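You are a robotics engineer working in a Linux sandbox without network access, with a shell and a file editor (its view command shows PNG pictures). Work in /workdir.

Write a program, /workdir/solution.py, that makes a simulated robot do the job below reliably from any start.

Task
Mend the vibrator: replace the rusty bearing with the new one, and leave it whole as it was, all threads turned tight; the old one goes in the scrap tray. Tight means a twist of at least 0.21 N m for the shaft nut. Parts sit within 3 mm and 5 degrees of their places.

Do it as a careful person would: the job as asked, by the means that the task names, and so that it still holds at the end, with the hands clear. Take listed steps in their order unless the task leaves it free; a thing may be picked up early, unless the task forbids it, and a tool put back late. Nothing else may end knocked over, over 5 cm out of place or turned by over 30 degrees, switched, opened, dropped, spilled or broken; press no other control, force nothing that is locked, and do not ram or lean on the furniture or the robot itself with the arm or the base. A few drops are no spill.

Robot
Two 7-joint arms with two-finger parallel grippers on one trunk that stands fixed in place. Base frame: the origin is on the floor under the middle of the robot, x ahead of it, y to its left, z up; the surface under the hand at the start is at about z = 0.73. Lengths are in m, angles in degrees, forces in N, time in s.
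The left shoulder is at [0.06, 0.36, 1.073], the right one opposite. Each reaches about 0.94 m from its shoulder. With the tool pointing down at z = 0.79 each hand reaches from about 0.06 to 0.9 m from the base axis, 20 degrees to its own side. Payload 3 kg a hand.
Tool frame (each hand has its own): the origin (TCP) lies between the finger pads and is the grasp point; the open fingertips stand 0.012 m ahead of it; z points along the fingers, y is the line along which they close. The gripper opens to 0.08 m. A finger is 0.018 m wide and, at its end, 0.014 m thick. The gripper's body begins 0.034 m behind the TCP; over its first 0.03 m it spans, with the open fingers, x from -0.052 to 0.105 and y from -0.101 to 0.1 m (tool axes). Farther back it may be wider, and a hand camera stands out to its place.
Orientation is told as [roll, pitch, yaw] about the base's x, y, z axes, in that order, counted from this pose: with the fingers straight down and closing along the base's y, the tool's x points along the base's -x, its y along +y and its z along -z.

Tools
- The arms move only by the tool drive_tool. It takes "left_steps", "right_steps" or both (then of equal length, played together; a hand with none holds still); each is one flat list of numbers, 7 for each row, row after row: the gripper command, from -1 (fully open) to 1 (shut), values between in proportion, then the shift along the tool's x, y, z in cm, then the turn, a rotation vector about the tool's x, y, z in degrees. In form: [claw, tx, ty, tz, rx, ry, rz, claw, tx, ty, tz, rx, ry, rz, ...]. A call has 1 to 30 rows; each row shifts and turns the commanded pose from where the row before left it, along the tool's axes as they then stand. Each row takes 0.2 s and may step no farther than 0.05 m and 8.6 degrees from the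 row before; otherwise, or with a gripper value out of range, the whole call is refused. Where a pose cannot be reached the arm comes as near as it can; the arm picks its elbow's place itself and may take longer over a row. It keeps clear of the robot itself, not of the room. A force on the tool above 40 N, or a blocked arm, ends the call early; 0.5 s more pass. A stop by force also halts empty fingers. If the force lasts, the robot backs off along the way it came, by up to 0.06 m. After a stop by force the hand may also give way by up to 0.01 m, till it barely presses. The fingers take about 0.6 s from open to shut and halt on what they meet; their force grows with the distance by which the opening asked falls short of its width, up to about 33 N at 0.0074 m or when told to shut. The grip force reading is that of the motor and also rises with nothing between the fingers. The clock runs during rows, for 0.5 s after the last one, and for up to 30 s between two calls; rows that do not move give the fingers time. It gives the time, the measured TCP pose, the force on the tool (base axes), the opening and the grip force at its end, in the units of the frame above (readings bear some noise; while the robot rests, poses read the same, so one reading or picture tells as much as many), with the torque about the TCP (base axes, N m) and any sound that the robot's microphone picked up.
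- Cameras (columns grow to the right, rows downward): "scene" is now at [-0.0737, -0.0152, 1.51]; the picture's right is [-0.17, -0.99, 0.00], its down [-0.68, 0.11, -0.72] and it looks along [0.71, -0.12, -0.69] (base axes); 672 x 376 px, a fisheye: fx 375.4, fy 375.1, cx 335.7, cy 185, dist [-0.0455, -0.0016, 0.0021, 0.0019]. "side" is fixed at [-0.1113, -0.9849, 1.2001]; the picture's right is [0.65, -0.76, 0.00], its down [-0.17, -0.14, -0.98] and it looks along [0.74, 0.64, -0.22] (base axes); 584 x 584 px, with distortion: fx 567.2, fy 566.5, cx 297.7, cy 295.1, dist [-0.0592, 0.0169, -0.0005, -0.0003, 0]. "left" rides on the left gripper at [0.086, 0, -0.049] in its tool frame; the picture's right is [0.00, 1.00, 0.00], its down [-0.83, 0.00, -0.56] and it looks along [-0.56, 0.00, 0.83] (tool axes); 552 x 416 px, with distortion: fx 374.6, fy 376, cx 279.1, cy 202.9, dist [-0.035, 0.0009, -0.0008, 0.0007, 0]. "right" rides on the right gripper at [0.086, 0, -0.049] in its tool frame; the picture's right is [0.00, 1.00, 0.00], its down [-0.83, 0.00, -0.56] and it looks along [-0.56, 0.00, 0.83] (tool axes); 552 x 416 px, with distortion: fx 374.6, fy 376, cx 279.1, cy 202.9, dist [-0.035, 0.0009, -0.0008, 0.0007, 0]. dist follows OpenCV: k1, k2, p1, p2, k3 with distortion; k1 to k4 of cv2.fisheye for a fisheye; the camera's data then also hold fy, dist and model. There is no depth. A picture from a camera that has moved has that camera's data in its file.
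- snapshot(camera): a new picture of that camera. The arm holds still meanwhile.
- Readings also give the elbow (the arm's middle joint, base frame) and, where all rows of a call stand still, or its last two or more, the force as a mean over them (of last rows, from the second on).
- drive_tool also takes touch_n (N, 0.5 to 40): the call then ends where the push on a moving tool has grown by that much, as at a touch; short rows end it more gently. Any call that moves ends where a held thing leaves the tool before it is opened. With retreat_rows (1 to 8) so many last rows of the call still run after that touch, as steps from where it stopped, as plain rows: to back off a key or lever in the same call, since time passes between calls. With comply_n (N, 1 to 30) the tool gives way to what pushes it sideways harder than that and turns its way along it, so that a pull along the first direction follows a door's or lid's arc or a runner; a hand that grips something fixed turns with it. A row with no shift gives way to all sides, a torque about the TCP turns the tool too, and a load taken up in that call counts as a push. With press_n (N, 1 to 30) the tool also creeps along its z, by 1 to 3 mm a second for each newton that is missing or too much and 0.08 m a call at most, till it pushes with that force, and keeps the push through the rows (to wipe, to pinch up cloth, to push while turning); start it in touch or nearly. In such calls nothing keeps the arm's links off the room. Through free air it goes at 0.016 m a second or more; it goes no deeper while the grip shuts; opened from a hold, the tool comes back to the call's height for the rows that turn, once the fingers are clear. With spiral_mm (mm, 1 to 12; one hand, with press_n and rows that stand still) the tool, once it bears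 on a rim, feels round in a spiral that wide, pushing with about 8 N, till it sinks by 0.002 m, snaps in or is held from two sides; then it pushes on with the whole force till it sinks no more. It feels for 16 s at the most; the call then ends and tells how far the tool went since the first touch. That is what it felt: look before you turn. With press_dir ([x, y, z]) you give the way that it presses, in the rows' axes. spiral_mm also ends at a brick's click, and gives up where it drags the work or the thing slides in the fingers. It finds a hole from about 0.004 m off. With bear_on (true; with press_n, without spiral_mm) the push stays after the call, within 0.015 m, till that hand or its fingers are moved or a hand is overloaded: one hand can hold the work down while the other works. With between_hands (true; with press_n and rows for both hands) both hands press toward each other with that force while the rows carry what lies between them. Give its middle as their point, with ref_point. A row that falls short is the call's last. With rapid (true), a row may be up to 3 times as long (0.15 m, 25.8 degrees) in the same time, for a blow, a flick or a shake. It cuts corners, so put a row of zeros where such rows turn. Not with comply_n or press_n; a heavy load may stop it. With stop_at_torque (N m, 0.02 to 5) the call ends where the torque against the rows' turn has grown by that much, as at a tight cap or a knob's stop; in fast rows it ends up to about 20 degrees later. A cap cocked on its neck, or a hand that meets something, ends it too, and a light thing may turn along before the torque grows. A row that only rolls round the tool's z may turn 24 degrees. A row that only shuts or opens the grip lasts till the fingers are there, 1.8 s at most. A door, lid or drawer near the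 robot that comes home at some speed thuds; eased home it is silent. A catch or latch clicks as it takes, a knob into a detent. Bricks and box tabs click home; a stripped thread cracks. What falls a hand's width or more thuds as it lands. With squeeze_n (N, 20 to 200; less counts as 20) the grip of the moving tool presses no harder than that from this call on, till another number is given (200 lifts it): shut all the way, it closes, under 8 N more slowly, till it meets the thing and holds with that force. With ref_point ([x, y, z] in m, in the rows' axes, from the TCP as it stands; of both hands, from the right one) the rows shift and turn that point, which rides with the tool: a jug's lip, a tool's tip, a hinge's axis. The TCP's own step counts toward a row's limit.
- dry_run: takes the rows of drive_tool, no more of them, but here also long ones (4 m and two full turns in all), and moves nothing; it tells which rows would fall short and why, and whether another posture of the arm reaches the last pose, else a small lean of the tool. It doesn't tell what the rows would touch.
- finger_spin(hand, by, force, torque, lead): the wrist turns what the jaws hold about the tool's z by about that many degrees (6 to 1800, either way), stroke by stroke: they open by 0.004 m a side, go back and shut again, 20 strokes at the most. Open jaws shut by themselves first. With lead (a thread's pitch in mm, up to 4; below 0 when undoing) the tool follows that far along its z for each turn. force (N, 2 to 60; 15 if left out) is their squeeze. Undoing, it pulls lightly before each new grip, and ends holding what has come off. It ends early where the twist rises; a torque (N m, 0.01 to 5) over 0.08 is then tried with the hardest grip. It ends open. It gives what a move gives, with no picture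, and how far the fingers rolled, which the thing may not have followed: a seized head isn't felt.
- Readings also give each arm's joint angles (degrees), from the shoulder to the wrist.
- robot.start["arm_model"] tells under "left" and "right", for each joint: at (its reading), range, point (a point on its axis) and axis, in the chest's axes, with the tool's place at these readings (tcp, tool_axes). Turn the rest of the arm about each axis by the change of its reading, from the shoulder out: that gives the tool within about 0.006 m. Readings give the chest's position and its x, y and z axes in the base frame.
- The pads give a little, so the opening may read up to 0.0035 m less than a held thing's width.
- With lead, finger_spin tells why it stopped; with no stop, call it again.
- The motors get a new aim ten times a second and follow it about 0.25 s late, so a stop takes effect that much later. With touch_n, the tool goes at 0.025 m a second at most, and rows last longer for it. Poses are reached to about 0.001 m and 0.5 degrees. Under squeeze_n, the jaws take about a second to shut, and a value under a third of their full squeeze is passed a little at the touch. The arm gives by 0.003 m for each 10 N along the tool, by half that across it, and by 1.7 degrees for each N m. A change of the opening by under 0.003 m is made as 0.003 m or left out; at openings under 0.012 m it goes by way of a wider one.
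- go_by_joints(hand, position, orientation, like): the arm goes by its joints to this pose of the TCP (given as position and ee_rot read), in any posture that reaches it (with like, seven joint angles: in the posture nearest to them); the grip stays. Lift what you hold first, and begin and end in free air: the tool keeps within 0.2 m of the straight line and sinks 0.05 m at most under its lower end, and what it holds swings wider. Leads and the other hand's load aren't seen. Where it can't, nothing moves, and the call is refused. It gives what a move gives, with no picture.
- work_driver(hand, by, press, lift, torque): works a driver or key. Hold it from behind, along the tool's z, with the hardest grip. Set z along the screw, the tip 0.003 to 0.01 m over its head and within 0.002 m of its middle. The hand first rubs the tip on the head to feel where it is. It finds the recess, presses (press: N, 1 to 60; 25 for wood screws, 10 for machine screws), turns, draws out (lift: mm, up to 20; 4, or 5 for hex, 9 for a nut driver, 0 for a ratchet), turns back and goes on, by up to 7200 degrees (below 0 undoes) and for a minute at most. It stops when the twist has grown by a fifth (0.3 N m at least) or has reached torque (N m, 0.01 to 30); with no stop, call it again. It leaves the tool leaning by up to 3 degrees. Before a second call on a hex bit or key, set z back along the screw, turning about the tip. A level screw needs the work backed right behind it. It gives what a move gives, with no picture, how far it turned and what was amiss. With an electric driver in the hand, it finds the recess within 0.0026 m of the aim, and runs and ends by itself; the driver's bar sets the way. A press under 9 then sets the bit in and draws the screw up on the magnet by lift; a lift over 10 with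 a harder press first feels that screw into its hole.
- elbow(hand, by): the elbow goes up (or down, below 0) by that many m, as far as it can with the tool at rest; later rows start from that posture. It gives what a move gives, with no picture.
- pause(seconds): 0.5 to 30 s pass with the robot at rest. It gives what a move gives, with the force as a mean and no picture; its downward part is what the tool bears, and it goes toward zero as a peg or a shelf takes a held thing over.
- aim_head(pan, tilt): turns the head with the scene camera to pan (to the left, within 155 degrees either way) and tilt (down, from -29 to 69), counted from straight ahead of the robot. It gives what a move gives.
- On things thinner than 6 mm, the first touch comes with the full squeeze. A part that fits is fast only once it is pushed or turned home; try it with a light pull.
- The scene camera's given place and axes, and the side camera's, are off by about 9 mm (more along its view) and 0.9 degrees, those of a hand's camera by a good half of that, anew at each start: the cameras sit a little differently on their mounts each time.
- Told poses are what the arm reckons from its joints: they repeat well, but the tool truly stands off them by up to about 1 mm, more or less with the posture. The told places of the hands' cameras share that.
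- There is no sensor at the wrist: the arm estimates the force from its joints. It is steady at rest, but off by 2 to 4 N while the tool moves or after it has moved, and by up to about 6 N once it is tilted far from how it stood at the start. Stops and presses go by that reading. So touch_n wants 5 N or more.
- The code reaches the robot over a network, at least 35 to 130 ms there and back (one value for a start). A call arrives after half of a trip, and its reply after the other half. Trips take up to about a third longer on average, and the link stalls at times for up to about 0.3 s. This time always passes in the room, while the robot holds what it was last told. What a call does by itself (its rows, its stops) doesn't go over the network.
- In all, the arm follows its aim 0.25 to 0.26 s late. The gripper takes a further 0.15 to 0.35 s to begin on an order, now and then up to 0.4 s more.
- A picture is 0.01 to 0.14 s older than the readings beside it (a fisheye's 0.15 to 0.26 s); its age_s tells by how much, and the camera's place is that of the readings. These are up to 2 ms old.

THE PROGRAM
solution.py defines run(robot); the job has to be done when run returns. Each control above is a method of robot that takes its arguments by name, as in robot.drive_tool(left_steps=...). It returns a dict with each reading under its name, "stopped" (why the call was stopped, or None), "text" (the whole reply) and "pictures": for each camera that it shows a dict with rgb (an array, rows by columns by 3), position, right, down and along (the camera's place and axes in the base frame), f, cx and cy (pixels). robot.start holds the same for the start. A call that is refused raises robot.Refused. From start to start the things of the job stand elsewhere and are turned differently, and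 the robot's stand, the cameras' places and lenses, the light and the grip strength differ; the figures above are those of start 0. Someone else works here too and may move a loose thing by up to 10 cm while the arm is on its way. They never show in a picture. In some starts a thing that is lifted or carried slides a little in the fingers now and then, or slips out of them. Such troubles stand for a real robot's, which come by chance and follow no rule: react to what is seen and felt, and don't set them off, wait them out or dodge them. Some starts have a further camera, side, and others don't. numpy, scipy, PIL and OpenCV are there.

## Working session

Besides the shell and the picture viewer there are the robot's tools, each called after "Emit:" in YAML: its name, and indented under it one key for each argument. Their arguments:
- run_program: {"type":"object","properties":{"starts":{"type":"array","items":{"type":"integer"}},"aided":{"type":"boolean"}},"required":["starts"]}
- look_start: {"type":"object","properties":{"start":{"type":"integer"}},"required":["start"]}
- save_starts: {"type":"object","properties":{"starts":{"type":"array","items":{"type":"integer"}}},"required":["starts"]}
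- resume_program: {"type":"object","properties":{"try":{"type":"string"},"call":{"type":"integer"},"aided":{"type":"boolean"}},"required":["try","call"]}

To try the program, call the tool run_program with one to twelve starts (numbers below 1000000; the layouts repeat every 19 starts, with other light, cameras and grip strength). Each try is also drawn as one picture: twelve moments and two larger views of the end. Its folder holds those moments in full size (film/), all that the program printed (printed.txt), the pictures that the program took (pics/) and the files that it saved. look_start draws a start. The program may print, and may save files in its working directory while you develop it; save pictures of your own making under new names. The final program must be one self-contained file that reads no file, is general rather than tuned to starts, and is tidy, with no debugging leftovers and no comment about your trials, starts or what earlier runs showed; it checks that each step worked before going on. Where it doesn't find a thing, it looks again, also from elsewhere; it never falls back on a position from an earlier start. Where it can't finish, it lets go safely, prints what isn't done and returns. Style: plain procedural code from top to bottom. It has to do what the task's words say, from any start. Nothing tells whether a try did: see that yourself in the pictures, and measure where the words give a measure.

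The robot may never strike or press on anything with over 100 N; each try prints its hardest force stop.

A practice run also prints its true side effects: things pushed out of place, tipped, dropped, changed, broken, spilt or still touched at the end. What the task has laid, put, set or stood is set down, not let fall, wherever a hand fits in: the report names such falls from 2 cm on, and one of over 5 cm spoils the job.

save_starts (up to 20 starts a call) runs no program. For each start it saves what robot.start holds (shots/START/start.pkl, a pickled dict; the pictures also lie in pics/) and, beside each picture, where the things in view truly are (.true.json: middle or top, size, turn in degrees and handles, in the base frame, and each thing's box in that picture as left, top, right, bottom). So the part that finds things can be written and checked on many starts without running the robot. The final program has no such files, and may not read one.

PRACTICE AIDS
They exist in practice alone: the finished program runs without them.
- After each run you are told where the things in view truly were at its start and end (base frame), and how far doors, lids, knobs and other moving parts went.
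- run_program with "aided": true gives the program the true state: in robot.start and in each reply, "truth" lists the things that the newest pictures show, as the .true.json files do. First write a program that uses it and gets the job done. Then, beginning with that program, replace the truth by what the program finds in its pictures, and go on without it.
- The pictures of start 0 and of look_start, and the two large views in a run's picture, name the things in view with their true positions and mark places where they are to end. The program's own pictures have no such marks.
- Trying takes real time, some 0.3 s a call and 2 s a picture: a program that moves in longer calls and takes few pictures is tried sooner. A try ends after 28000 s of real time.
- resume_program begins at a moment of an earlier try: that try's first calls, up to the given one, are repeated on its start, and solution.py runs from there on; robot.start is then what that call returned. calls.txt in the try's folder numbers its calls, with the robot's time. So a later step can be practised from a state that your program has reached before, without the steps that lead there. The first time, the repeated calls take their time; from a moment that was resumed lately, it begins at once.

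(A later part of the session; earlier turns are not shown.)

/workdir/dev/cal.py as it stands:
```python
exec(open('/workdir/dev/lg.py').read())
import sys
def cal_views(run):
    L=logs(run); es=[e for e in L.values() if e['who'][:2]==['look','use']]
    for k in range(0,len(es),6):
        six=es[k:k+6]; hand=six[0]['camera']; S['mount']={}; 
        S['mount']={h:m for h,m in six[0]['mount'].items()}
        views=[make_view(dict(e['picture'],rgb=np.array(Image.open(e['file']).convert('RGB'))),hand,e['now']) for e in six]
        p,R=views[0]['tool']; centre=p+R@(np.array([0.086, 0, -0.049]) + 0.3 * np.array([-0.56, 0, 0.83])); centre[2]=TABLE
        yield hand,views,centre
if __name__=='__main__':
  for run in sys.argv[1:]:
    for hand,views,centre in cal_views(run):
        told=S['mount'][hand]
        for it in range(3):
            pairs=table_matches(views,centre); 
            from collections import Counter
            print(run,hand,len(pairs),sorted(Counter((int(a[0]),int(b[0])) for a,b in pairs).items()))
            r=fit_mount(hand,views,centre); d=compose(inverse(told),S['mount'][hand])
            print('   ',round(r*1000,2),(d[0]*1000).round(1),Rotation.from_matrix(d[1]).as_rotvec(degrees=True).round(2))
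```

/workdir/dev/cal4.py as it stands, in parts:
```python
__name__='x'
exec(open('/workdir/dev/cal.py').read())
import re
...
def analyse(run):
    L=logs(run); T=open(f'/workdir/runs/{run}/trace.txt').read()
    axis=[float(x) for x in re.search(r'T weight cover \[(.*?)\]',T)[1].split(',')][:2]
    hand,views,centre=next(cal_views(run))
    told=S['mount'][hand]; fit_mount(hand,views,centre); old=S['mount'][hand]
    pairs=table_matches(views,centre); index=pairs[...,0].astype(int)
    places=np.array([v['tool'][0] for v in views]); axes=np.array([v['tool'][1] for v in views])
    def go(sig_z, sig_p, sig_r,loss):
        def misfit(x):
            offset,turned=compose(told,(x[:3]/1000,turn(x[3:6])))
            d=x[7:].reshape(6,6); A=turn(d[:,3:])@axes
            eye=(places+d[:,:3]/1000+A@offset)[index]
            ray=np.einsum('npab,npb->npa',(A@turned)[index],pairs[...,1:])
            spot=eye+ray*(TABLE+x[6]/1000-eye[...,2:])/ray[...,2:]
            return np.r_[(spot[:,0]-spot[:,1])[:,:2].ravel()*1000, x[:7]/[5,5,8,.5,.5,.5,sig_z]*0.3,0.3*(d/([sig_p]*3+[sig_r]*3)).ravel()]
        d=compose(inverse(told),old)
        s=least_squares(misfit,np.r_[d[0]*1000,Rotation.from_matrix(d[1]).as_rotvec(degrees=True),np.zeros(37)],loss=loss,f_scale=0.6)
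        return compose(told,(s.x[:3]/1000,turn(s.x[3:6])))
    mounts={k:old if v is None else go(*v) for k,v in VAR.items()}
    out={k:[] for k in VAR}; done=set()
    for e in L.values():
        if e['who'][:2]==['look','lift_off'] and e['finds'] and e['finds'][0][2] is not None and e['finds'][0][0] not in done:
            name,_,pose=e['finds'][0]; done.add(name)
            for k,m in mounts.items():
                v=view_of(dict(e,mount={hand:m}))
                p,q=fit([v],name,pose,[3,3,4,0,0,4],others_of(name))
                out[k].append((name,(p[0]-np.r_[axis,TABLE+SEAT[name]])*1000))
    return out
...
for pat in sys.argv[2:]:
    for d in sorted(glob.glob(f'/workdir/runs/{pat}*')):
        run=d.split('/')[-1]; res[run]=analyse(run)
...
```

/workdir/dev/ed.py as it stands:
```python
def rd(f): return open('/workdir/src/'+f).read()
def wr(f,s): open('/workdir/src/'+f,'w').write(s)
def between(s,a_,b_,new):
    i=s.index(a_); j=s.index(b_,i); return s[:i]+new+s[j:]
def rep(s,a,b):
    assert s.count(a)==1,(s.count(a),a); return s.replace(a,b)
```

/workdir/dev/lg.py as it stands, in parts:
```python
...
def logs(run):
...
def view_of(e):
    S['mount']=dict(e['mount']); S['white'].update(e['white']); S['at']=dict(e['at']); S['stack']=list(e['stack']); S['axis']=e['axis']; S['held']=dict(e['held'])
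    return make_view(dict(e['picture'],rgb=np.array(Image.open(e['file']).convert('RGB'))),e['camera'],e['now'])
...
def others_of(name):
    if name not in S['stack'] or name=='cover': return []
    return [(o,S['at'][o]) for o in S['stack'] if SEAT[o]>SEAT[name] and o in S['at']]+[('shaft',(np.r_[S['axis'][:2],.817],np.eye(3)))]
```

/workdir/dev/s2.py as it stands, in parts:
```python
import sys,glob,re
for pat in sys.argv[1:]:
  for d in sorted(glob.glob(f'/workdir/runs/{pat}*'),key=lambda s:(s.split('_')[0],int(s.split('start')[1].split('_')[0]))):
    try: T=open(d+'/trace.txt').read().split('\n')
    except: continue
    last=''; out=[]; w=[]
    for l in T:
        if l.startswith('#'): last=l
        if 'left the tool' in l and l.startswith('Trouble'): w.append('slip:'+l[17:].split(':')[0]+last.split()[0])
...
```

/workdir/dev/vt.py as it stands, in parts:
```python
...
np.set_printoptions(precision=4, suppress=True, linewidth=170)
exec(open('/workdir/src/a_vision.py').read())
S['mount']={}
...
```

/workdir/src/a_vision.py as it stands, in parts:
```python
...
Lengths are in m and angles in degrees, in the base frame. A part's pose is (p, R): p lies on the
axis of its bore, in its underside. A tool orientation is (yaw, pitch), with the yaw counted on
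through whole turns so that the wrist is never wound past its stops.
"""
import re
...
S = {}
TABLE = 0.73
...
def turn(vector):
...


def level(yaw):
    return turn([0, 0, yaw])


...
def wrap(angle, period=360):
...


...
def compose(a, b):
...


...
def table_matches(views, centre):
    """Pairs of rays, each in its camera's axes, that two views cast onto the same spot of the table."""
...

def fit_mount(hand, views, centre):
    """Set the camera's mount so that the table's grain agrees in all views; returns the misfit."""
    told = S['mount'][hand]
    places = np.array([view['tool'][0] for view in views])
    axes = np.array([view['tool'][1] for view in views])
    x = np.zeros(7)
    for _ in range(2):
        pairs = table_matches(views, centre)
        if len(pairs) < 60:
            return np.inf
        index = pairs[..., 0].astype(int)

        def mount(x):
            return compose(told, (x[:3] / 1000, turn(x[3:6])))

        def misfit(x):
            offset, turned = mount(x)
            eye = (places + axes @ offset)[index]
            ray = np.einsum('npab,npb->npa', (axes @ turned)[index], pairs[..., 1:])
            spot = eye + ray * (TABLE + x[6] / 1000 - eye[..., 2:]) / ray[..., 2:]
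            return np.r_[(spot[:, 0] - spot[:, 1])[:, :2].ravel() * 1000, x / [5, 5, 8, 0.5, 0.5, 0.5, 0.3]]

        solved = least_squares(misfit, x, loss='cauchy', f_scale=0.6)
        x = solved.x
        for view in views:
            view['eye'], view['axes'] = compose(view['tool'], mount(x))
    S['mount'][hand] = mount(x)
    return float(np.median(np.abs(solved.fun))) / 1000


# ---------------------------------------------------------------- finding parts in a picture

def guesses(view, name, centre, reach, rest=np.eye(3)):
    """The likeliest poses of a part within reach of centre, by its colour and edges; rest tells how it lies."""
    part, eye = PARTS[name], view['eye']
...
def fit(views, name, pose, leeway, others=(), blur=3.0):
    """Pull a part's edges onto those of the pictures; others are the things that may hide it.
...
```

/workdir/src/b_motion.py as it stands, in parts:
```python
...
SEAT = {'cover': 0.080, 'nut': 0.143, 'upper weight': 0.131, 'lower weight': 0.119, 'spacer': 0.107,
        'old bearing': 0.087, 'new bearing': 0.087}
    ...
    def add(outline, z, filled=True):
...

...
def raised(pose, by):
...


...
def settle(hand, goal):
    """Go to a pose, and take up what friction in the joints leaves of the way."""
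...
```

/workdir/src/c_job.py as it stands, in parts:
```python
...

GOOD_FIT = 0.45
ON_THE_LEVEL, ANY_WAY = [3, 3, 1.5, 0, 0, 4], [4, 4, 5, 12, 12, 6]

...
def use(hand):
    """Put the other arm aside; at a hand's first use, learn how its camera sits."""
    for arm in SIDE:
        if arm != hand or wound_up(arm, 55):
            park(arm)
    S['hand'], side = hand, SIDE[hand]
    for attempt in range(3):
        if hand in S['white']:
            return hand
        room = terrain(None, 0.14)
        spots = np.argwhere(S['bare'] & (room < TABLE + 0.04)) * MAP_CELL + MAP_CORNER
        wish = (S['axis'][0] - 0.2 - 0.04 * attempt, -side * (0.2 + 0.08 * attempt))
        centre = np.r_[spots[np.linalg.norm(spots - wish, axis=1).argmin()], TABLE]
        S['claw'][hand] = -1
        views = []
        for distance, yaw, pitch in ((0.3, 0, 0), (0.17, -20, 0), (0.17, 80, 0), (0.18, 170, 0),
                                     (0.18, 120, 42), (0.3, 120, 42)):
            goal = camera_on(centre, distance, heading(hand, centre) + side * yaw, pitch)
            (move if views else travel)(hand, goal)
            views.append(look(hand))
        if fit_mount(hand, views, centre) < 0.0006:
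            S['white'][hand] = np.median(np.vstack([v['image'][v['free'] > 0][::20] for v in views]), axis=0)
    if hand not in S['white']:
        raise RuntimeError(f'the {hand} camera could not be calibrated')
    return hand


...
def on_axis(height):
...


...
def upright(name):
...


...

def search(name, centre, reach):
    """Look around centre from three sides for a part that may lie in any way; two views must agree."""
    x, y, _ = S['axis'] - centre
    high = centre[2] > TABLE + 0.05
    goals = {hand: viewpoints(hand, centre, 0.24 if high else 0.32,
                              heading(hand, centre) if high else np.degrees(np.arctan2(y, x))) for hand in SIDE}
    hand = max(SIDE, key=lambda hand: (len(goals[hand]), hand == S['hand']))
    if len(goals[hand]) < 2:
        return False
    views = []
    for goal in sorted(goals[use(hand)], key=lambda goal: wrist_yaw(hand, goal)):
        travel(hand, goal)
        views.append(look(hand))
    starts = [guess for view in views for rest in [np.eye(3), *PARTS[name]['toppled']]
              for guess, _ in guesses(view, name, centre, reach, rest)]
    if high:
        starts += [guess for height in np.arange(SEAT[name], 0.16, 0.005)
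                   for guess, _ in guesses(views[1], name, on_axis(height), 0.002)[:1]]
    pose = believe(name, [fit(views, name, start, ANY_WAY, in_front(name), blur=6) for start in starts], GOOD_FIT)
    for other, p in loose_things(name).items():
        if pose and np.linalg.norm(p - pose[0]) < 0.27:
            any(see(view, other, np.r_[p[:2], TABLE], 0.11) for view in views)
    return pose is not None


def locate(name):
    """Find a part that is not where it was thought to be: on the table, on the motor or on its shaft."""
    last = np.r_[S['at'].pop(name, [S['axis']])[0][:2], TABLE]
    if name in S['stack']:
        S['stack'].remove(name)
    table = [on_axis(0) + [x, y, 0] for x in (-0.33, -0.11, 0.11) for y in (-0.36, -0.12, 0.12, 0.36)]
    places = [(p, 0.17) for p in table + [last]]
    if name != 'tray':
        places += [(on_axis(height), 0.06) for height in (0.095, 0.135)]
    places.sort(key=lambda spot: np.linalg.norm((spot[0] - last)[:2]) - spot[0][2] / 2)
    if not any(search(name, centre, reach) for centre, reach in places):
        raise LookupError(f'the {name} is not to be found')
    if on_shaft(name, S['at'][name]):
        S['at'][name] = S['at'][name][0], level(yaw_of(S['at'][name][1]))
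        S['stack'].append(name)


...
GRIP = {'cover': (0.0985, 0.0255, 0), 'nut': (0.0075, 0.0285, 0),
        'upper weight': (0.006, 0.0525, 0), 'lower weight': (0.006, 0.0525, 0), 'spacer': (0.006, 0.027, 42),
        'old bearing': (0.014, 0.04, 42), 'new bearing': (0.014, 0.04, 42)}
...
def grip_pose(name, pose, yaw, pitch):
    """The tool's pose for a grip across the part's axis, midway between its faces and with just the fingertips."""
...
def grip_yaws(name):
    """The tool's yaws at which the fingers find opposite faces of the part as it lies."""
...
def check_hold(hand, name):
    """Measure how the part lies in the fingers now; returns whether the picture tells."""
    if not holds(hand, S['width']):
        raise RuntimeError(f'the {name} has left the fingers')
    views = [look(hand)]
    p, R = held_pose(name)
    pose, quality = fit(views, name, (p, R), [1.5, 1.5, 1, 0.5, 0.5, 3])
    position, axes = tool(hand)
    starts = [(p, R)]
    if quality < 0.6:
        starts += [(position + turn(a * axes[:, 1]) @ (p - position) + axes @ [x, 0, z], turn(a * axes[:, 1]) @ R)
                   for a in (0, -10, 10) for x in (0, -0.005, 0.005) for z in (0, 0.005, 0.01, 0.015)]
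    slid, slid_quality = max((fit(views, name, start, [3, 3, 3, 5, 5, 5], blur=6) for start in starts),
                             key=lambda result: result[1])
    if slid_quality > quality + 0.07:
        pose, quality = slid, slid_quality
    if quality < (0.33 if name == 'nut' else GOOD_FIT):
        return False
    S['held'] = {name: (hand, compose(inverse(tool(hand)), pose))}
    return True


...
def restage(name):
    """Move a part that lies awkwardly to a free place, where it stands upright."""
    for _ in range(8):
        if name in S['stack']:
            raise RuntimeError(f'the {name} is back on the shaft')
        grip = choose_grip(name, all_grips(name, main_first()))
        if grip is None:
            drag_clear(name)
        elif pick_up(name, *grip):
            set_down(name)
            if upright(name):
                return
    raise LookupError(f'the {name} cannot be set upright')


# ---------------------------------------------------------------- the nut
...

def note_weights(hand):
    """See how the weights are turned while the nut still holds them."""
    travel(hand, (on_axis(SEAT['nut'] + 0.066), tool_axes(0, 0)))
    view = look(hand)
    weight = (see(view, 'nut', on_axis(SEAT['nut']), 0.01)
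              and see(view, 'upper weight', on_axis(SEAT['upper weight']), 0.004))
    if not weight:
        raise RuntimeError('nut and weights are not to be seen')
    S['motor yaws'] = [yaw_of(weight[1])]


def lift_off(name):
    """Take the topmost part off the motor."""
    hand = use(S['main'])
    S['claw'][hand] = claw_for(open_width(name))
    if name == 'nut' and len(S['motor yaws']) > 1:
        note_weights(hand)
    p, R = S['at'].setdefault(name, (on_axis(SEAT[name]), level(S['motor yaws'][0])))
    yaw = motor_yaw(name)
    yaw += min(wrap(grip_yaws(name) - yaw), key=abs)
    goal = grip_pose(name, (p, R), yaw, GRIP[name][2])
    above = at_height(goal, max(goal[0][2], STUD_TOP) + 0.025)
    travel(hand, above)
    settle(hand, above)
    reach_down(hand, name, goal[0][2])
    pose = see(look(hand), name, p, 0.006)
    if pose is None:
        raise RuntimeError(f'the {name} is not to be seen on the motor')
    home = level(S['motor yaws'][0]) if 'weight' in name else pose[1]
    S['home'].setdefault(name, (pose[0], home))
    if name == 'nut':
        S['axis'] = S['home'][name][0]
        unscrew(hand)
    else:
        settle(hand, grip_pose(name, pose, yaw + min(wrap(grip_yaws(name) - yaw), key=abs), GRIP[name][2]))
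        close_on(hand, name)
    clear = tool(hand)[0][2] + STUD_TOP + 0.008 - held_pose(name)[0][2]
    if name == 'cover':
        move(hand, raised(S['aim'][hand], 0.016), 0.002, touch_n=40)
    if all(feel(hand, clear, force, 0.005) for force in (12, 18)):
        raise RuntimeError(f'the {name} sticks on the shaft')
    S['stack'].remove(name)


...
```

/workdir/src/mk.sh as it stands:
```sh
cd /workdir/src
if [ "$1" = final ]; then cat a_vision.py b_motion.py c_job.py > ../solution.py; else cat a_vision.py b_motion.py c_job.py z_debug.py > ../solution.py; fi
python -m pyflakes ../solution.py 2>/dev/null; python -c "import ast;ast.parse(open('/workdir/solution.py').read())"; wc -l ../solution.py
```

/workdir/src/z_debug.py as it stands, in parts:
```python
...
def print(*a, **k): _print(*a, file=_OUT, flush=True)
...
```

```bash
cd /workdir; cp src/a_vision.py dev/a_v6.py; cp src/b_motion.py dev/b_v6.py; cp src/c_job.py dev/c_v6.py; head -20 dev/vt.py
cat > /tmp/e1.py <<'EOF'
exec(open('/workdir/dev/ed.py').read())
s=rd('a_vision.py')
s=between(s,'def fit_mount(','# ---------------------------------------------------------------- finding parts', '''def fit_mount(hand, views, centre):
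    """Set the camera's mount so that the table's grain agrees in all views; returns the misfit.

    The unknowns are the mount, the table's height and, in the last round, how far each tool stood off its told pose.
    """
    told = S['mount'][hand]
    places, axes = (np.array([view['tool'][k] for view in views]) for k in (0, 1))
    spread = np.r_[5, 5, 8, 0.5, 0.5, 0.5, 0.1, np.tile(np.repeat([0.15, 0.05], 3), len(views))]
    x = np.zeros(len(spread))

    def mount(x):
        return compose(told, (x[:3] / 1000, turn(x[3:6])))

    def misfit(x, pairs, play):
        index, off = pairs[..., 0].astype(int), play * x[7:].reshape(-1, 6)
        (offset, turned), tools = mount(x), turn(off[:, 3:]) @ axes
        eye = (places + off[:, :3] / 1000 + tools @ offset)[index]
        ray = np.einsum('npab,npb->npa', (tools @ turned)[index], pairs[..., 1:])
        spot = eye + ray * (TABLE + x[6] / 1000 - eye[..., 2:]) / ray[..., 2:]
        return np.r_[(spot[:, 0] - spot[:, 1])[:, :2].ravel() * 1000, 0.3 * x / spread]

    for play in (0, 0, 1):
        pairs = table_matches(views, centre)
        if len(pairs) < 60:
            return np.inf
        solved = least_squares(misfit, x, loss='cauchy', f_scale=0.6, args=(pairs, play))
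        x = solved.x
        for view in views:
            view['eye'], view['axes'] = compose(view['tool'], mount(x))
    S['mount'][hand] = mount(x)
    return float(np.median(np.abs(solved.fun[:-len(x)]))) / 1000


''')
wr('a_vision.py',s)
EOF
python /tmp/e1.py
cat > dev/cal5.py <<'EOF'
__name__='x'
exec(open('/workdir/dev/cal.py').read())
import re,time
src=open('/workdir/dev/a_v6.py').read(); i=src.index('def fit_mount('); exec(src[i:src.index('# -----',i)].replace('def fit_mount','def fit_old'))
def analyse(run):
    L=logs(run); T=open(f'/workdir/runs/{run}/trace.txt').read()
    axis=[float(x) for x in re.search(r'T weight cover \[(.*?)\]',T)[1].split(',')][:2]
    mounts={}; info={}
    for k,f in (('old',fit_old),('new',fit_mount)):
        hand,views,centre=next(cal_views(run)); t=time.process_time()
        r=f(hand,views,centre); mounts[k]=S['mount'][hand]; info[k]=(round(r*1000,2),round(time.process_time()-t,1))
    out={k:[] for k in mounts}; done=set()
    for e in L.values():
        if e['who'][:2]==['look','lift_off'] and e['finds'] and e['finds'][0][2] is not None and e['finds'][0][0] not in done:
            name,_,pose=e['finds'][0]; done.add(name)
            for k,m in mounts.items():
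                v=view_of(dict(e,mount={hand:m}))
                p,q=fit([v],name,pose,[3,3,4,0,0,4],others_of(name))
                out[k].append((name,(p[0]-np.r_[axis,TABLE+SEAT[name]])*1000))
    return out,info
res={}
for pat in sys.argv[2:]:
    for d in sorted(glob.glob(f'/workdir/runs/{pat}*')):
        run=d.split('/')[-1]
        try: res[run],info=analyse(run)
        except Exception as e: print(run,'ERR',repr(e)); continue
        print(run,{k:np.mean([e for n,e in v],0).round(1).tolist() for k,v in res[run].items()},info,flush=True)
pickle.dump(res,open(sys.argv[1],'wb'))
EOF
(OMP_NUM_THREADS=1 python dev/cal5.py /tmp/c1.pkl 031 029 030 > /tmp/c1.txt 2>&1 &  OMP_NUM_THREADS=1 python dev/cal5.py /tmp/c2.pkl 027 024 > /tmp/c2.txt 2>&1; wait); cat /tmp/c1.txt /tmp/c2.txt
```

```text
import sys,pickle,time,numpy as np,cv2
from PIL import Image
np.set_printoptions(precision=4, suppress=True, linewidth=170)
exec(open('/workdir/src/a_vision.py').read())
S['mount']={}
S['white']={c:np.float32([140,140,136]) for c in ('left','right','scene')}
def load(f):
    d=pickle.load(open(f,'rb')); c=list(d['pictures'])[0]; v=make_view(d['pictures'][c],c,d); v['reply']=d; return v
def draw(v,items,sc=2,crop=None):
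    im=cv2.resize(v['rgb'],None,fx=sc,fy=sc,interpolation=cv2.INTER_CUBIC).copy()
    cs,_=cv2.findContours(cv2.resize((v['free']<.5).astype(np.uint8),None,fx=sc,fy=sc),cv2.RETR_LIST,cv2.CHAIN_APPROX_NONE); cv2.drawContours(im,cs,-1,(255,0,255),1)
    for name,pose in items:
        P=edges_of(name,pose,v['eye'])[0]; P=P[~hidden(P,v['eye'],name,pose)]
        for u in project(v,P): cv2.circle(im,tuple(int(k) for k in np.round(((u+.5)*sc-.5)*16)),12,(0,255,0),-1,cv2.LINE_AA,4)
    return im
def sheet(ims,cols,out='/tmp/m.png'):
    h=max(i.shape[0] for i in ims); w=max(i.shape[1] for i in ims)
    W=np.zeros((h*((len(ims)+cols-1)//cols),w*cols,3),np.uint8)
    for i,im in enumerate(ims): W[h*(i//cols):h*(i//cols)+im.shape[0],w*(i%cols):w*(i%cols)+im.shape[1]]=im
    Image.fromarray(W).save(out)
031_start171 {'old': [0.7, 0.1, -3.3], 'new': [0.4, 0.9, -1.7]} {'old': (0.52, 0.4), 'new': (0.05, 0.9)}
031_start173 {'old': [0.0, 0.0, 0.3], 'new': [0.0, 0.0, -0.1]} {'old': (0.16, 0.4), 'new': (0.04, 0.7)}
031_start175 {'old': [-0.2, -0.1, -0.7], 'new': [-0.2, 0.0, -0.4]} {'old': (0.13, 0.4), 'new': (0.04, 0.7)}
031_start176 {'old': [-0.0, 0.4, -0.0], 'new': [0.1, 0.4, -0.4]} {'old': (0.17, 0.4), 'new': (0.04, 0.7)}
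031_start181 {'old': [-0.4, 0.2, -0.2], 'new': [-0.7, 0.3, 0.1]} {'old': (0.15, 0.4), 'new': (0.04, 0.6)}
031_start188 {'old': [-0.2, -0.4, -0.4], 'new': [-0.2, -0.5, -0.2]} {'old': (0.12, 0.4), 'new': (0.06, 0.7)}
029_start138 {'old': [-0.9, 0.7, -0.3], 'new': [-0.8, 0.7, -0.5]} {'old': (0.12, 0.4), 'new': (0.04, 0.7)}
029_start142 {'old': [-0.2, 0.8, -0.5], 'new': [-0.3, 0.7, -0.6]} {'old': (0.09, 0.4), 'new': (0.04, 0.6)}
029_start143 {'old': [-0.4, 0.2, -1.3], 'new': [-0.5, 0.3, -0.7]} {'old': (0.14, 0.4), 'new': (0.04, 0.7)}
029_start144 {'old': [-0.3, 0.7, 0.0], 'new': [-0.3, 0.7, -0.1]} {'old': (0.07, 0.4), 'new': (0.04, 0.6)}
029_start145 {'old': [0.2, 1.0, -0.7], 'new': [0.1, 1.2, -0.6]} {'old': (0.11, 0.4), 'new': (0.05, 0.7)}
029_start146 {'old': [-0.3, 0.4, -1.3], 'new': [-0.5, 0.5, -0.9]} {'old': (0.2, 0.4), 'new': (0.05, 0.7)}
029_start147 {'old': [-0.0, 0.5, -0.3], 'new': [-0.1, 0.5, -0.7]} {'old': (0.15, 0.4), 'new': (0.05, 0.6)}
029_start148 {'old': [-0.1, 0.4, -0.9], 'new': [-0.2, 0.4, -0.3]} {'old': (0.1, 0.4), 'new': (0.03, 0.7)}
029_start149 {'old': [-0.3, -0.0, 0.0], 'new': [-0.3, -0.1, -0.3]} {'old': (0.11, 0.4), 'new': (0.04, 0.7)}
029_start151 {'old': [0.5, -0.2, -0.2], 'new': [0.5, -0.2, -0.4]} {'old': (0.21, 0.4), 'new': (0.04, 0.7)}
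029_start152 {'old': [0.1, 0.4, 0.4], 'new': [0.1, 0.3, -0.1]} {'old': (0.09, 0.4), 'new': (0.03, 0.7)}
029_start153 {'old': [-1.1, 0.4, -0.9], 'new': [-1.0, 0.3, -0.5]} {'old': (0.1, 0.4), 'new': (0.04, 0.7)}
030_start160 {'old': [-0.3, 0.3, -0.0], 'new': [-0.3, 0.3, -0.3]} {'old': (0.13, 0.4), 'new': (0.04, 0.7)}
030_start161 {'old': [0.2, 0.9, 0.2], 'new': [0.1, 1.0, 0.4]} {'old': (0.1, 0.4), 'new': (0.04, 0.6)}
030_start169 {'old': [0.4, -0.9, -1.3], 'new': [0.1, -1.0, -0.8]} {'old': (0.31, 0.4), 'new': (0.05, 0.6)}
027_start119 {'old': [-0.4, 1.3, -0.8], 'new': [-0.3, 1.3, -0.5]} {'old': (0.15, 0.4), 'new': (0.05, 0.7)}
027_start126 {'old': [-0.2, 0.1, -0.4], 'new': [-0.2, 0.3, -0.4]} {'old': (0.19, 0.4), 'new': (0.04, 0.7)}
027_start128 {'old': [-0.2, 0.5, -0.6], 'new': [-0.2, 0.5, -0.8]} {'old': (0.1, 0.4), 'new': (0.03, 0.7)}
027_start131 {'old': [-0.2, 0.0, -1.2], 'new': [-0.3, -0.0, -0.6]} {'old': (0.13, 0.4), 'new': (0.04, 0.6)}
027_start133 {'old': [-0.2, 1.4, 0.0], 'new': [-0.3, 1.4, -0.4]} {'old': (0.15, 0.4), 'new': (0.04, 0.7)}
027_start134 {'old': [-0.0, 0.0, 0.6], 'new': [0.2, -0.0, 0.0]} {'old': (0.13, 0.4), 'new': (0.04, 0.8)}
027_start135 {'old': [-0.2, 0.3, 0.6], 'new': [-0.1, 0.2, 0.2]} {'old': (0.09, 0.4), 'new': (0.03, 0.7)}
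027_start136 {'old': [0.0, 0.9, 0.7], 'new': [0.2, 1.0, 0.2]} {'old': (0.16, 0.4), 'new': (0.05, 0.6)}
027_start137 {'old': [-0.3, 0.3, -0.7], 'new': [-0.4, 0.3, -0.3]} {'old': (0.22, 0.4), 'new': (0.04, 0.6)}
027_start140 {'old': [0.0, -0.3, 1.1], 'new': [0.2, -0.4, -0.1]} {'old': (0.21, 0.4), 'new': (0.04, 0.7)}
027_start141 {'old': [-0.2, 0.2, 0.2], 'new': [-0.2, 0.3, 0.0]} {'old': (0.08, 0.4), 'new': (0.04, 0.6)}
027_start150 {'old': [0.2, -0.2, -0.4], 'new': [0.2, -0.3, 0.0]} {'old': (0.15, 0.4), 'new': (0.05, 0.7)}
024_start116 {'old': [-0.3, 0.3, -0.2], 'new': [-0.3, 0.2, -0.3]} {'old': (0.1, 0.4), 'new': (0.05, 0.7)}
024_start119 {'old': [-0.1, 1.3, -0.6], 'new': [-0.2, 1.3, -0.5]} {'old': (0.18, 0.4), 'new': (0.05, 0.8)}
024_start120 {'old': [0.2, 0.2, 0.9], 'new': [0.4, 0.2, 0.1]} {'old': (0.15, 0.4), 'new': (0.04, 0.8)}
024_start124 {'old': [-0.3, 0.6, -0.9], 'new': [-0.5, 0.7, -0.7]} {'old': (0.16, 0.4), 'new': (0.05, 0.7)}
024_start125 {'old': [-0.1, 1.3, 0.5], 'new': [-0.0, 1.2, -0.3]} {'old': (0.11, 0.4), 'new': (0.04, 0.7)}
024_start126 {'old': [-0.3, 0.3, -0.3], 'new': [-0.3, 0.2, -0.4]} {'old': (0.13, 0.4), 'new': (0.04, 0.8)}
024_start127 {'old': [-0.0, 0.5, -0.4], 'new': [-0.2, 0.5, -0.2]} {'old': (0.14, 0.4), 'new': (0.04, 0.6)}
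024_start128 {'old': [-0.0, 0.5, -0.8], 'new': [-0.1, 0.5, -0.7]} {'old': (0.07, 0.4), 'new': (0.04, 0.7)}
024_start129 {'old': [0.5, 0.5, -0.8], 'new': [0.4, 0.5, -0.5]} {'old': (0.11, 0.4), 'new': (0.03, 0.7)}
024_start130 {'old': [0.1, 0.5, -0.2], 'new': [-0.0, 0.5, -0.3]} {'old': (0.11, 0.4), 'new': (0.04, 0.7)}
024_start131 {'old': [-0.2, 0.1, -1.2], 'new': [-0.3, -0.0, -0.6]} {'old': (0.1, 0.4), 'new': (0.04, 0.6)}
024_start132 {'old': [-0.8, 1.0, -0.6], 'new': [-0.9, 0.9, -0.9]} {'old': (0.17, 0.4), 'new': (0.04, 0.7)}
```

```bash
cd /workdir; for r in 029_start138 029_start142 029_start143 029_start144 029_start151; do echo $r; grep -m1 "find upper weight" runs/$r/trace.txt | cut -c1-90;  grep -m1 "find old bearing" runs/$r/trace.txt | cut -c1-90; done
cat > /tmp/e2.py <<'EOF'
exec(open('/workdir/dev/ed.py').read())
s=rd('c_job.py')
s=rep(s,"fit_mount(hand, views, centre) < 0.0006","fit_mount(hand, views, centre) < 0.0002")
s=rep(s,"GOOD_FIT = 0.45\n","GOOD_FIT, SURE_FIT = 0.45, 0.6\n")
s=rep(s,"def search(name, centre, reach):","def search(name, centre, reach, least):")
s=rep(s,"blur=6) for start in starts], GOOD_FIT)","blur=6) for start in starts], least)")
s=rep(s,"    if not any(search(name, centre, reach) for centre, reach in places):","    if not any(search(name, centre, reach, least) for least in (SURE_FIT, GOOD_FIT) for centre, reach in places):")
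s=rep(s,"    if quality < 0.6:\n","    if quality < SURE_FIT:\n")
s=rep(s,"""        settle(hand, grip_pose(name, pose, yaw + min(wrap(grip_yaws(name) - yaw), key=abs), GRIP[name][2]))
""","""        goal = grip_pose(name, pose, yaw + min(wrap(grip_yaws(name) - yaw), key=abs), GRIP[name][2])
        settle(hand, raised(goal, max(TABLE + SEAT[name] - pose[0][2], 0)))
""")
s=rep(s,"""        if upright(name):
            return
    restage(name)
""","""        if upright(name):
            return
    S['home'].setdefault(name, (on_axis(SEAT[name]), level(S['motor yaws'][0])))
    restage(name)
""")
wr('c_job.py',s)
s=rd('a_vision.py')
s=rep(s,"""axis of its bore, in its underside. A tool orientation is (yaw, pitch), with the yaw counted on
through whole turns so that the wrist is never wound past its stops.
""","""axis of its bore, in its underside. A tool's yaw is counted on through whole turns, so that the
wrist is never wound past its stops. S holds all that is known about the robot and the parts.
""")
wr('a_vision.py',s)
EOF
python /tmp/e2.py; sh src/mk.sh; awk 'length>120' src/a_vision.py src/b_motion.py src/c_job.py
```

```text
029_start138
      find upper weight [679.9, -199.4, 860.1] yaw 179.9 tilt 0.0 q 0.67 [] 
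      find old bearing [678.7, -199.5, 816.2] yaw 90.1 tilt 0.0 q 0.71 [] 
029_start142
      find upper weight [680.2, -50.0, 860.2] yaw -179.9 tilt 0.0 q 0.75 [] 
      find old bearing [679.8, -49.2, 816.2] yaw 90.1 tilt 0.0 q 0.77 [] 
029_start143
      find upper weight [680.2, -50.1, 859.1] yaw 180.0 tilt 0.0 q 0.65 [] 
      find old bearing [680.0, -49.6, 815.3] yaw 90.5 tilt 0.0 q 0.70 [] 
029_start144
      find upper weight [680.1, -149.4, 860.5] yaw -179.9 tilt 0.0 q 0.75 [] 
      find old bearing [679.6, -149.4, 816.8] yaw 90.4 tilt 0.0 q 0.78 [] 
029_start151
      find upper weight [681.0, -50.5, 860.3] yaw -179.9 tilt 0.0 q 0.69 [] 
      find old bearing [680.0, -50.6, 816.2] yaw 90.4 tilt 0.0 q 0.73 [] 
1632 ../solution.py
```

```bash
cd /workdir; cat > /tmp/e3.py <<'EOF'
exec(open('/workdir/dev/ed.py').read())
s=rd('c_job.py')
s=rep(s,"""    S['home'].setdefault(name, (on_axis(SEAT[name]), level(S['motor yaws'][0])))
    restage(name)
""","""    S['home'].setdefault(name, seat_of(name))
    restage(name)
""")
s=rep(s,"p, R = S['at'].setdefault(name, (on_axis(SEAT[name]), level(S['motor yaws'][0])))","p, R = S['at'].setdefault(name, seat_of(name))")
s=rep(s,'''def note_weights(hand):''','''def seat_of(name):
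    """A part's pose on the motor by design: the bearing's flange lies across the weights."""
    return on_axis(SEAT[name]), level(S['motor yaws'][0] + 90 * ('bearing' in name))


def note_weights(hand):''')
wr('c_job.py',s)
EOF
python /tmp/e3.py; sh src/mk.sh
```

```text
1637 ../solution.py
```

Emit:
run_program:
  starts: [171,200,201,202,203,204,205,206,207,208,209,210]

```text
start 171: the program ran to its end; ended at 770 s after 437 calls; force stops 0; side effects: none; picture: runs/032_start171/film.png
truly, at the start (base frame, m): new bearing middle [0.436, -0.072, 0.74], turned -19.0 degrees; weight cover middle [0.73, -0.15, 0.867], turned -90.0 degrees; scrap tray top [0.778, 0.143, 0.734], turned -102.0 degrees
truly, at the end (base frame, m): new bearing middle [0.73, -0.15, 0.827], turned -90.0 degrees; half-moon weight middle [0.719, -0.15, 0.855], turned -92.0 degrees; weight cover middle [0.73, -0.15, 0.867], turned -90.0 degrees; rusty bearing middle [0.773, 0.137, 0.744], turned -62.0 degrees; scrap tray top [0.778, 0.143, 0.734], turned -102.0 degrees

start 200: the program ran to its end; ended at 673 s after 360 calls; force stops 0; side effects: none; picture: runs/032_start200/film.png
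truly, at the start (base frame, m): new bearing middle [0.689, 0.102, 0.74], turned 103.0 degrees; weight cover middle [0.68, -0.05, 0.867], turned -90.0 degrees; scrap tray top [0.835, 0.18, 0.734], turned -73.0 degrees
truly, at the end (base frame, m): new bearing middle [0.68, -0.05, 0.827], turned 90.0 degrees; weight cover middle [0.68, -0.05, 0.867], turned -89.0 degrees; rusty bearing middle [0.826, 0.196, 0.744], turned -129.0 degrees; scrap tray top [0.835, 0.18, 0.734], turned -73.0 degrees

start 201: the program ran to its end; ended at 764 s after 399 calls; force stops 0; side effects: none; picture: runs/032_start201/film.png
truly, at the start (base frame, m): new bearing middle [0.611, 0.043, 0.74], turned 107.0 degrees; weight cover middle [0.68, -0.15, 0.867], turned -90.0 degrees; scrap tray top [0.822, 0.12, 0.734], turned -110.0 degrees
truly, at the end (base frame, m): new bearing middle [0.68, -0.149, 0.827], turned 90.0 degrees; weight cover middle [0.68, -0.15, 0.867], turned -90.0 degrees; rusty bearing middle [0.816, 0.116, 0.744], turned -94.0 degrees; scrap tray top [0.822, 0.12, 0.734], turned -110.0 degrees

start 202: the program ran to its end; ended at 1554 s after 843 calls; force stops 0; side effects: none; picture: runs/032_start202/film.png
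truly, at the start (base frame, m): new bearing middle [0.619, 0.14, 0.74], turned -24.0 degrees; weight cover middle [0.73, 0.0, 0.867], turned -90.0 degrees; scrap tray top [0.903, 0.248, 0.734], turned -109.0 degrees
truly, at the end (base frame, m): new bearing middle [0.73, 0.001, 0.827], turned 90.0 degrees; weight cover middle [0.73, 0.0, 0.867], turned -89.0 degrees; rusty bearing middle [0.886, 0.249, 0.744], turned -109.0 degrees; scrap tray top [0.903, 0.248, 0.734], turned -109.0 degrees

start 203: the program ran to its end; ended at 710 s after 388 calls; force stops 0; side effects: none; picture: runs/032_start203/film.png
truly, at the start (base frame, m): new bearing middle [0.526, -0.157, 0.74], turned 171.0 degrees; weight cover middle [0.68, -0.1, 0.867], turned -90.0 degrees; scrap tray top [0.756, 0.135, 0.734], turned 8.0 degrees; scrap tray middle [0.756, 0.135, 0.745], turned 8.0 degrees
truly, at the end (base frame, m): new bearing middle [0.68, -0.1, 0.827], turned 91.0 degrees; weight cover middle [0.68, -0.1, 0.867], turned -89.0 degrees; rusty bearing middle [0.75, 0.14, 0.744], turned -123.0 degrees; scrap tray top [0.756, 0.135, 0.734], turned 8.0 degrees

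start 204: the program ran to its end; ended at 180 s after 102 calls; force stops 0; side effects: none; picture: runs/032_start204/film.png
truly, at the start (base frame, m): new bearing middle [0.626, 0.087, 0.74], turned -18.0 degrees; weight cover middle [0.73, -0.15, 0.867], turned -90.0 degrees; scrap tray top [0.78, 0.067, 0.734], turned -89.0 degrees
truly, at the end (base frame, m): new bearing middle [0.626, 0.087, 0.74], turned -18.0 degrees; half-moon weight middle [0.718, -0.15, 0.855], turned -90.0 degrees; half-moon weight middle [0.718, -0.15, 0.867], turned -90.0 degrees; shaft nut middle [0.73, -0.15, 0.881], turned -90.0 degrees; weight cover middle [0.771, -0.494, 0.781], turned -44.0 degrees; rusty bearing middle [0.73, -0.15, 0.827], turned -90.0 degrees; scrap tray top [0.78, 0.067, 0.734], turned -89.0 degrees

start 205: the program ran to its end; ended at 689 s after 384 calls; force stops 0; side effects: none; picture: runs/032_start205/film.png
truly, at the start (base frame, m): new bearing middle [0.602, -0.069, 0.74], turned 98.0 degrees; weight cover middle [0.68, -0.2, 0.867], turned -90.0 degrees; scrap tray top [0.772, 0.102, 0.734], turned -66.0 degrees
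truly, at the end (base frame, m): new bearing middle [0.68, -0.2, 0.827], turned 90.0 degrees; weight cover middle [0.68, -0.2, 0.867], turned -89.0 degrees; rusty bearing middle [0.761, 0.117, 0.744], turned -95.0 degrees; scrap tray top [0.772, 0.102, 0.734], turned -66.0 degrees

start 206: the program ran to its end; ended at 1022 s after 509 calls; force stops 0; side effects: none; picture: runs/032_start206/film.png
truly, at the start (base frame, m): new bearing middle [0.463, 0.017, 0.74], turned -23.0 degrees; weight cover middle [0.68, -0.1, 0.867], turned -90.0 degrees; scrap tray top [0.801, 0.123, 0.734], turned 85.0 degrees
truly, at the end (base frame, m): new bearing middle [0.681, -0.1, 0.827], turned -90.0 degrees; weight cover middle [0.68, -0.1, 0.867], turned -89.0 degrees; rusty bearing middle [0.796, 0.118, 0.744], turned -52.0 degrees; scrap tray top [0.801, 0.123, 0.734], turned 85.0 degrees

start 207: the program ran to its end; ended at 703 s after 363 calls; force stops 0; side effects: none; picture: runs/032_start207/film.png
truly, at the start (base frame, m): new bearing middle [0.549, 0.228, 0.74], turned 84.0 degrees; weight cover middle [0.68, 0.1, 0.867], turned -90.0 degrees; scrap tray top [0.941, 0.226, 0.734], turned -87.0 degrees
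truly, at the end (base frame, m): new bearing middle [0.68, 0.1, 0.827], turned 90.0 degrees; weight cover middle [0.68, 0.1, 0.867], turned -90.0 degrees; rusty bearing middle [0.915, 0.232, 0.744], turned -76.0 degrees; scrap tray top [0.941, 0.226, 0.734], turned -87.0 degrees

start 208: the program ran to its end; ended at 686 s after 375 calls; force stops 0; side effects: none; picture: runs/032_start208/film.png
truly, at the start (base frame, m): new bearing middle [0.55, 0.001, 0.74], turned 73.0 degrees; weight cover middle [0.68, -0.05, 0.867], turned -90.0 degrees; scrap tray top [0.753, 0.133, 0.734], turned -23.0 degrees
truly, at the end (base frame, m): new bearing middle [0.68, -0.049, 0.827], turned 90.0 degrees; weight cover middle [0.68, -0.05, 0.867], turned -89.0 degrees; rusty bearing middle [0.761, 0.134, 0.744], turned -78.0 degrees; scrap tray top [0.753, 0.133, 0.734], turned -23.0 degrees

start 209: the program ran to its end; ended at 748 s after 401 calls; force stops 0; side effects: none; picture: runs/032_start209/film.png
truly, at the start (base frame, m): new bearing middle [0.436, -0.072, 0.74], turned -19.0 degrees; weight cover middle [0.73, -0.15, 0.867], turned -90.0 degrees; scrap tray top [0.778, 0.143, 0.734], turned -102.0 degrees
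truly, at the end (base frame, m): new bearing middle [0.731, -0.15, 0.827], turned -90.0 degrees; weight cover middle [0.73, -0.15, 0.867], turned -94.0 degrees; rusty bearing middle [0.784, 0.148, 0.744], turned -67.0 degrees; scrap tray top [0.778, 0.143, 0.734], turned -102.0 degrees

start 210: the program ran to its end; ended at 770 s after 408 calls; force stops 0; side effects: none; picture: runs/032_start210/film.png
truly, at the start (base frame, m): new bearing middle [0.78, 0.12, 0.74], turned 162.0 degrees; weight cover middle [0.73, 0.0, 0.867], turned -90.0 degrees; scrap tray top [0.753, 0.284, 0.734], turned -86.0 degrees
truly, at the end (base frame, m): new bearing middle [0.731, 0.0, 0.827], turned -90.0 degrees; half-moon weight middle [0.719, 0.001, 0.855], turned -93.0 degrees; weight cover middle [0.73, 0.0, 0.867], turned -90.0 degrees; rusty bearing middle [0.747, 0.278, 0.744], turned -36.0 degrees; scrap tray top [0.753, 0.284, 0.734], turned -86.0 degrees
```

```bash
cd /workdir; python dev/s2.py 032; tail -30 runs/032_start204/trace.txt | cut -c1-260
```

```text
032_start171 [3.1 3.7] [] [-2.2 -1.6] [] MENDED 769.6s
   MOVED tray [0.776 0.137 0.73 ] [0.804 0.157 0.73 ] @#145 [266] look<glance<glance<persist PIC scene
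032_start200 [3.5 3.3] [] [-1.5 -1.7] [] MENDED 672.7s
032_start201 [3.4 3.6] [] [-2.6 -2.5] [] MENDED 764.1s
032_start202 [3.2 3.6] [] [-5.8 -5.6] [] [-4.4 -4.7] [] [-1.8 -1.5] [] MENDED 1553.7s
032_start203 [3.5 3.5] [] [-1.7 -1.8] [] MENDED 709.7s
   Trouble with the new bearing: the fingers missed the new bearing. @#188 [348] jaws<close_on<pick_up<restage r n=2  p [0.5269, -
032_start204 slip:cover#28 179.7s
   Giving up: zero-size array to reduction operation maximum which has no identity. Not done: take off (cover), take off (nut), take  @#101 [170] look<glance<glance<persist PIC scene
032_start205 [2.8 3.1] [] [-3.2 -3. ] [] MENDED 689.3s
032_start206 slip:nut#81 slip:nut#155 slip:spacer#235 [3.1 3.3] [] [-1.4 -1.2] [] MENDED 1022.0s
032_start207 [4.3 4.7] [] [-3.3 -2.7] [] MENDED 703.2s
032_start208 [3.6 3.9] [] [-3.1 -3. ] [] MENDED 686.4s
032_start209 [3.2 3.5] [] slip:nut#272 [-3.  -2.9] [] MENDED 747.8s
032_start210 [3.4 3.5] [] [-3.3 -3.3] [] MENDED 770.2s
#83 [142] follow<move<use<search l n=5  p [0.4715, 0.1524, 0.9332] e [0.0, 42.0, -139.0] F [2.6, -0.3, -1.1] Mz 0.33 o 0.0801 g 0.1 
#84 [142] look<use<search<<genexpr> PIC left
      mount left 0.05 [  3.4  -3.8 -14.7] [-0.02 -0.67 -0.08]
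#85 [146] follow<travel<search<<genexpr> l n=17  p [0.3665, -0.1814, 0.9458] e [-0.1, 0.1, -70.2] F [1.1, -0.2, 0.3] Mz -0.02 o 0.0801 g 0.0 
#86 [146] look<search<<genexpr><locate PIC left
#87 [149] follow<travel<search<<genexpr> l n=9  p [0.3135, -0.2296, 0.9457] e [0.0, 0.0, -25.2] F [1.9, 0.8, 1.1] Mz -0.04 o 0.0801 g 0.0 
#88 [149] look<search<<genexpr><locate PIC left
#89 [151] follow<travel<search<<genexpr> l n=9  p [0.3106, -0.3013, 0.945] e [0.2, 0.1, 20.0] F [1.1, 1.3, -3.0] Mz 0.01 o 0.0801 g 0.1 
#90 [151] look<search<<genexpr><locate PIC left
      find cover  [] NONE
== search ['cover', 0.17, 0.6]
#91 [159] follow<travel<park<use l n=30  p [0.4194, 0.5603, 1.1129] e [0.1, 0.1, 28.7] F [1.0, -0.2, -0.5] Mz 0.12 o 0.0801 g 0.1 
#92 [160] follow<travel<park<use l n=2  p [0.4199, 0.5602, 1.1133] e [0.3, 0.1, 28.7] F [0.0, 0.1, -1.0] Mz 0.11 o 0.0801 g 0.0 
#93 [160] park<use<search<<genexpr> l n=2  p [0.4199, 0.5602, 1.1133] e [0.2, 0.1, 28.7] F [-0.2, 0.1, -1.0] Mz 0.09 o 0.0801 g 0.0 
#94 [162] park<use<search<<genexpr> go_by_joints {'hand': 'left', 'position': [0.42019999999999996, 0.5599000000000001, 1.113], 'orientation': [0, 0, 29.054604099077153], 'like': [-29.054604099077153, -25, 0, 138, 0, 67, 0]} 
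#95 [165] follow<travel<search<<genexpr> r n=11  p [0.5368, -0.5528, 0.9469] e [0.5, -0.1, 28.1] F [0.2, 1.4, 0.1] Mz -0.02 o 0.0499 g 0.0 
#96 [165] look<search<<genexpr><locate PIC right
#97 [167] follow<travel<search<<genexpr> r n=9  p [0.5912, -0.5987, 0.9465] e [0.5, -0.1, 72.9] F [-0.9, 1.1, -1.5] Mz 0.08 o 0.0499 g 0.0 
#98 [167] look<search<<genexpr><locate PIC right
#99 [170] follow<travel<search<<genexpr> r n=9  p [0.6629, -0.5914, 0.9457] e [0.3, -0.2, 118.1] F [-0.6, 0.0, -0.5] Mz -0.03 o 0.0499 g 0.1 
#100 [170] look<search<<genexpr><locate PIC right
      find cover [747.7, -518.3, 780.2] yaw 46.6 tilt 89.4 q 0.76 | [727.5, -517.1, 830.6] yaw 18.8 tilt 139.9 q 0.35 [0.35, 0.31, 0.3, 0.3] 
#101 [170] look<glance<glance<persist PIC scene
== take_off ['cover']
== restage ['cover']
== drag_clear ['cover']
Giving up: zero-size array to reduction operation maximum which has no identity. Not done: take off (cover), take off (nut), take off (upper weight), take off (lower weight), take off (spacer), take off (old bearing), scrap (old bearing), put on (new bearing),
== make_safe []
#102 [180] follow<travel<park<stand_back r n=22  p [0.4202, -0.561, 1.1129] e [0.1, 0.5, -28.9] F [-0.2, 0.7, 1.0] Mz 0.02 o 0.0499 g 0.0 
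END 179.7 calls 102 pics 43 cpu 21
```

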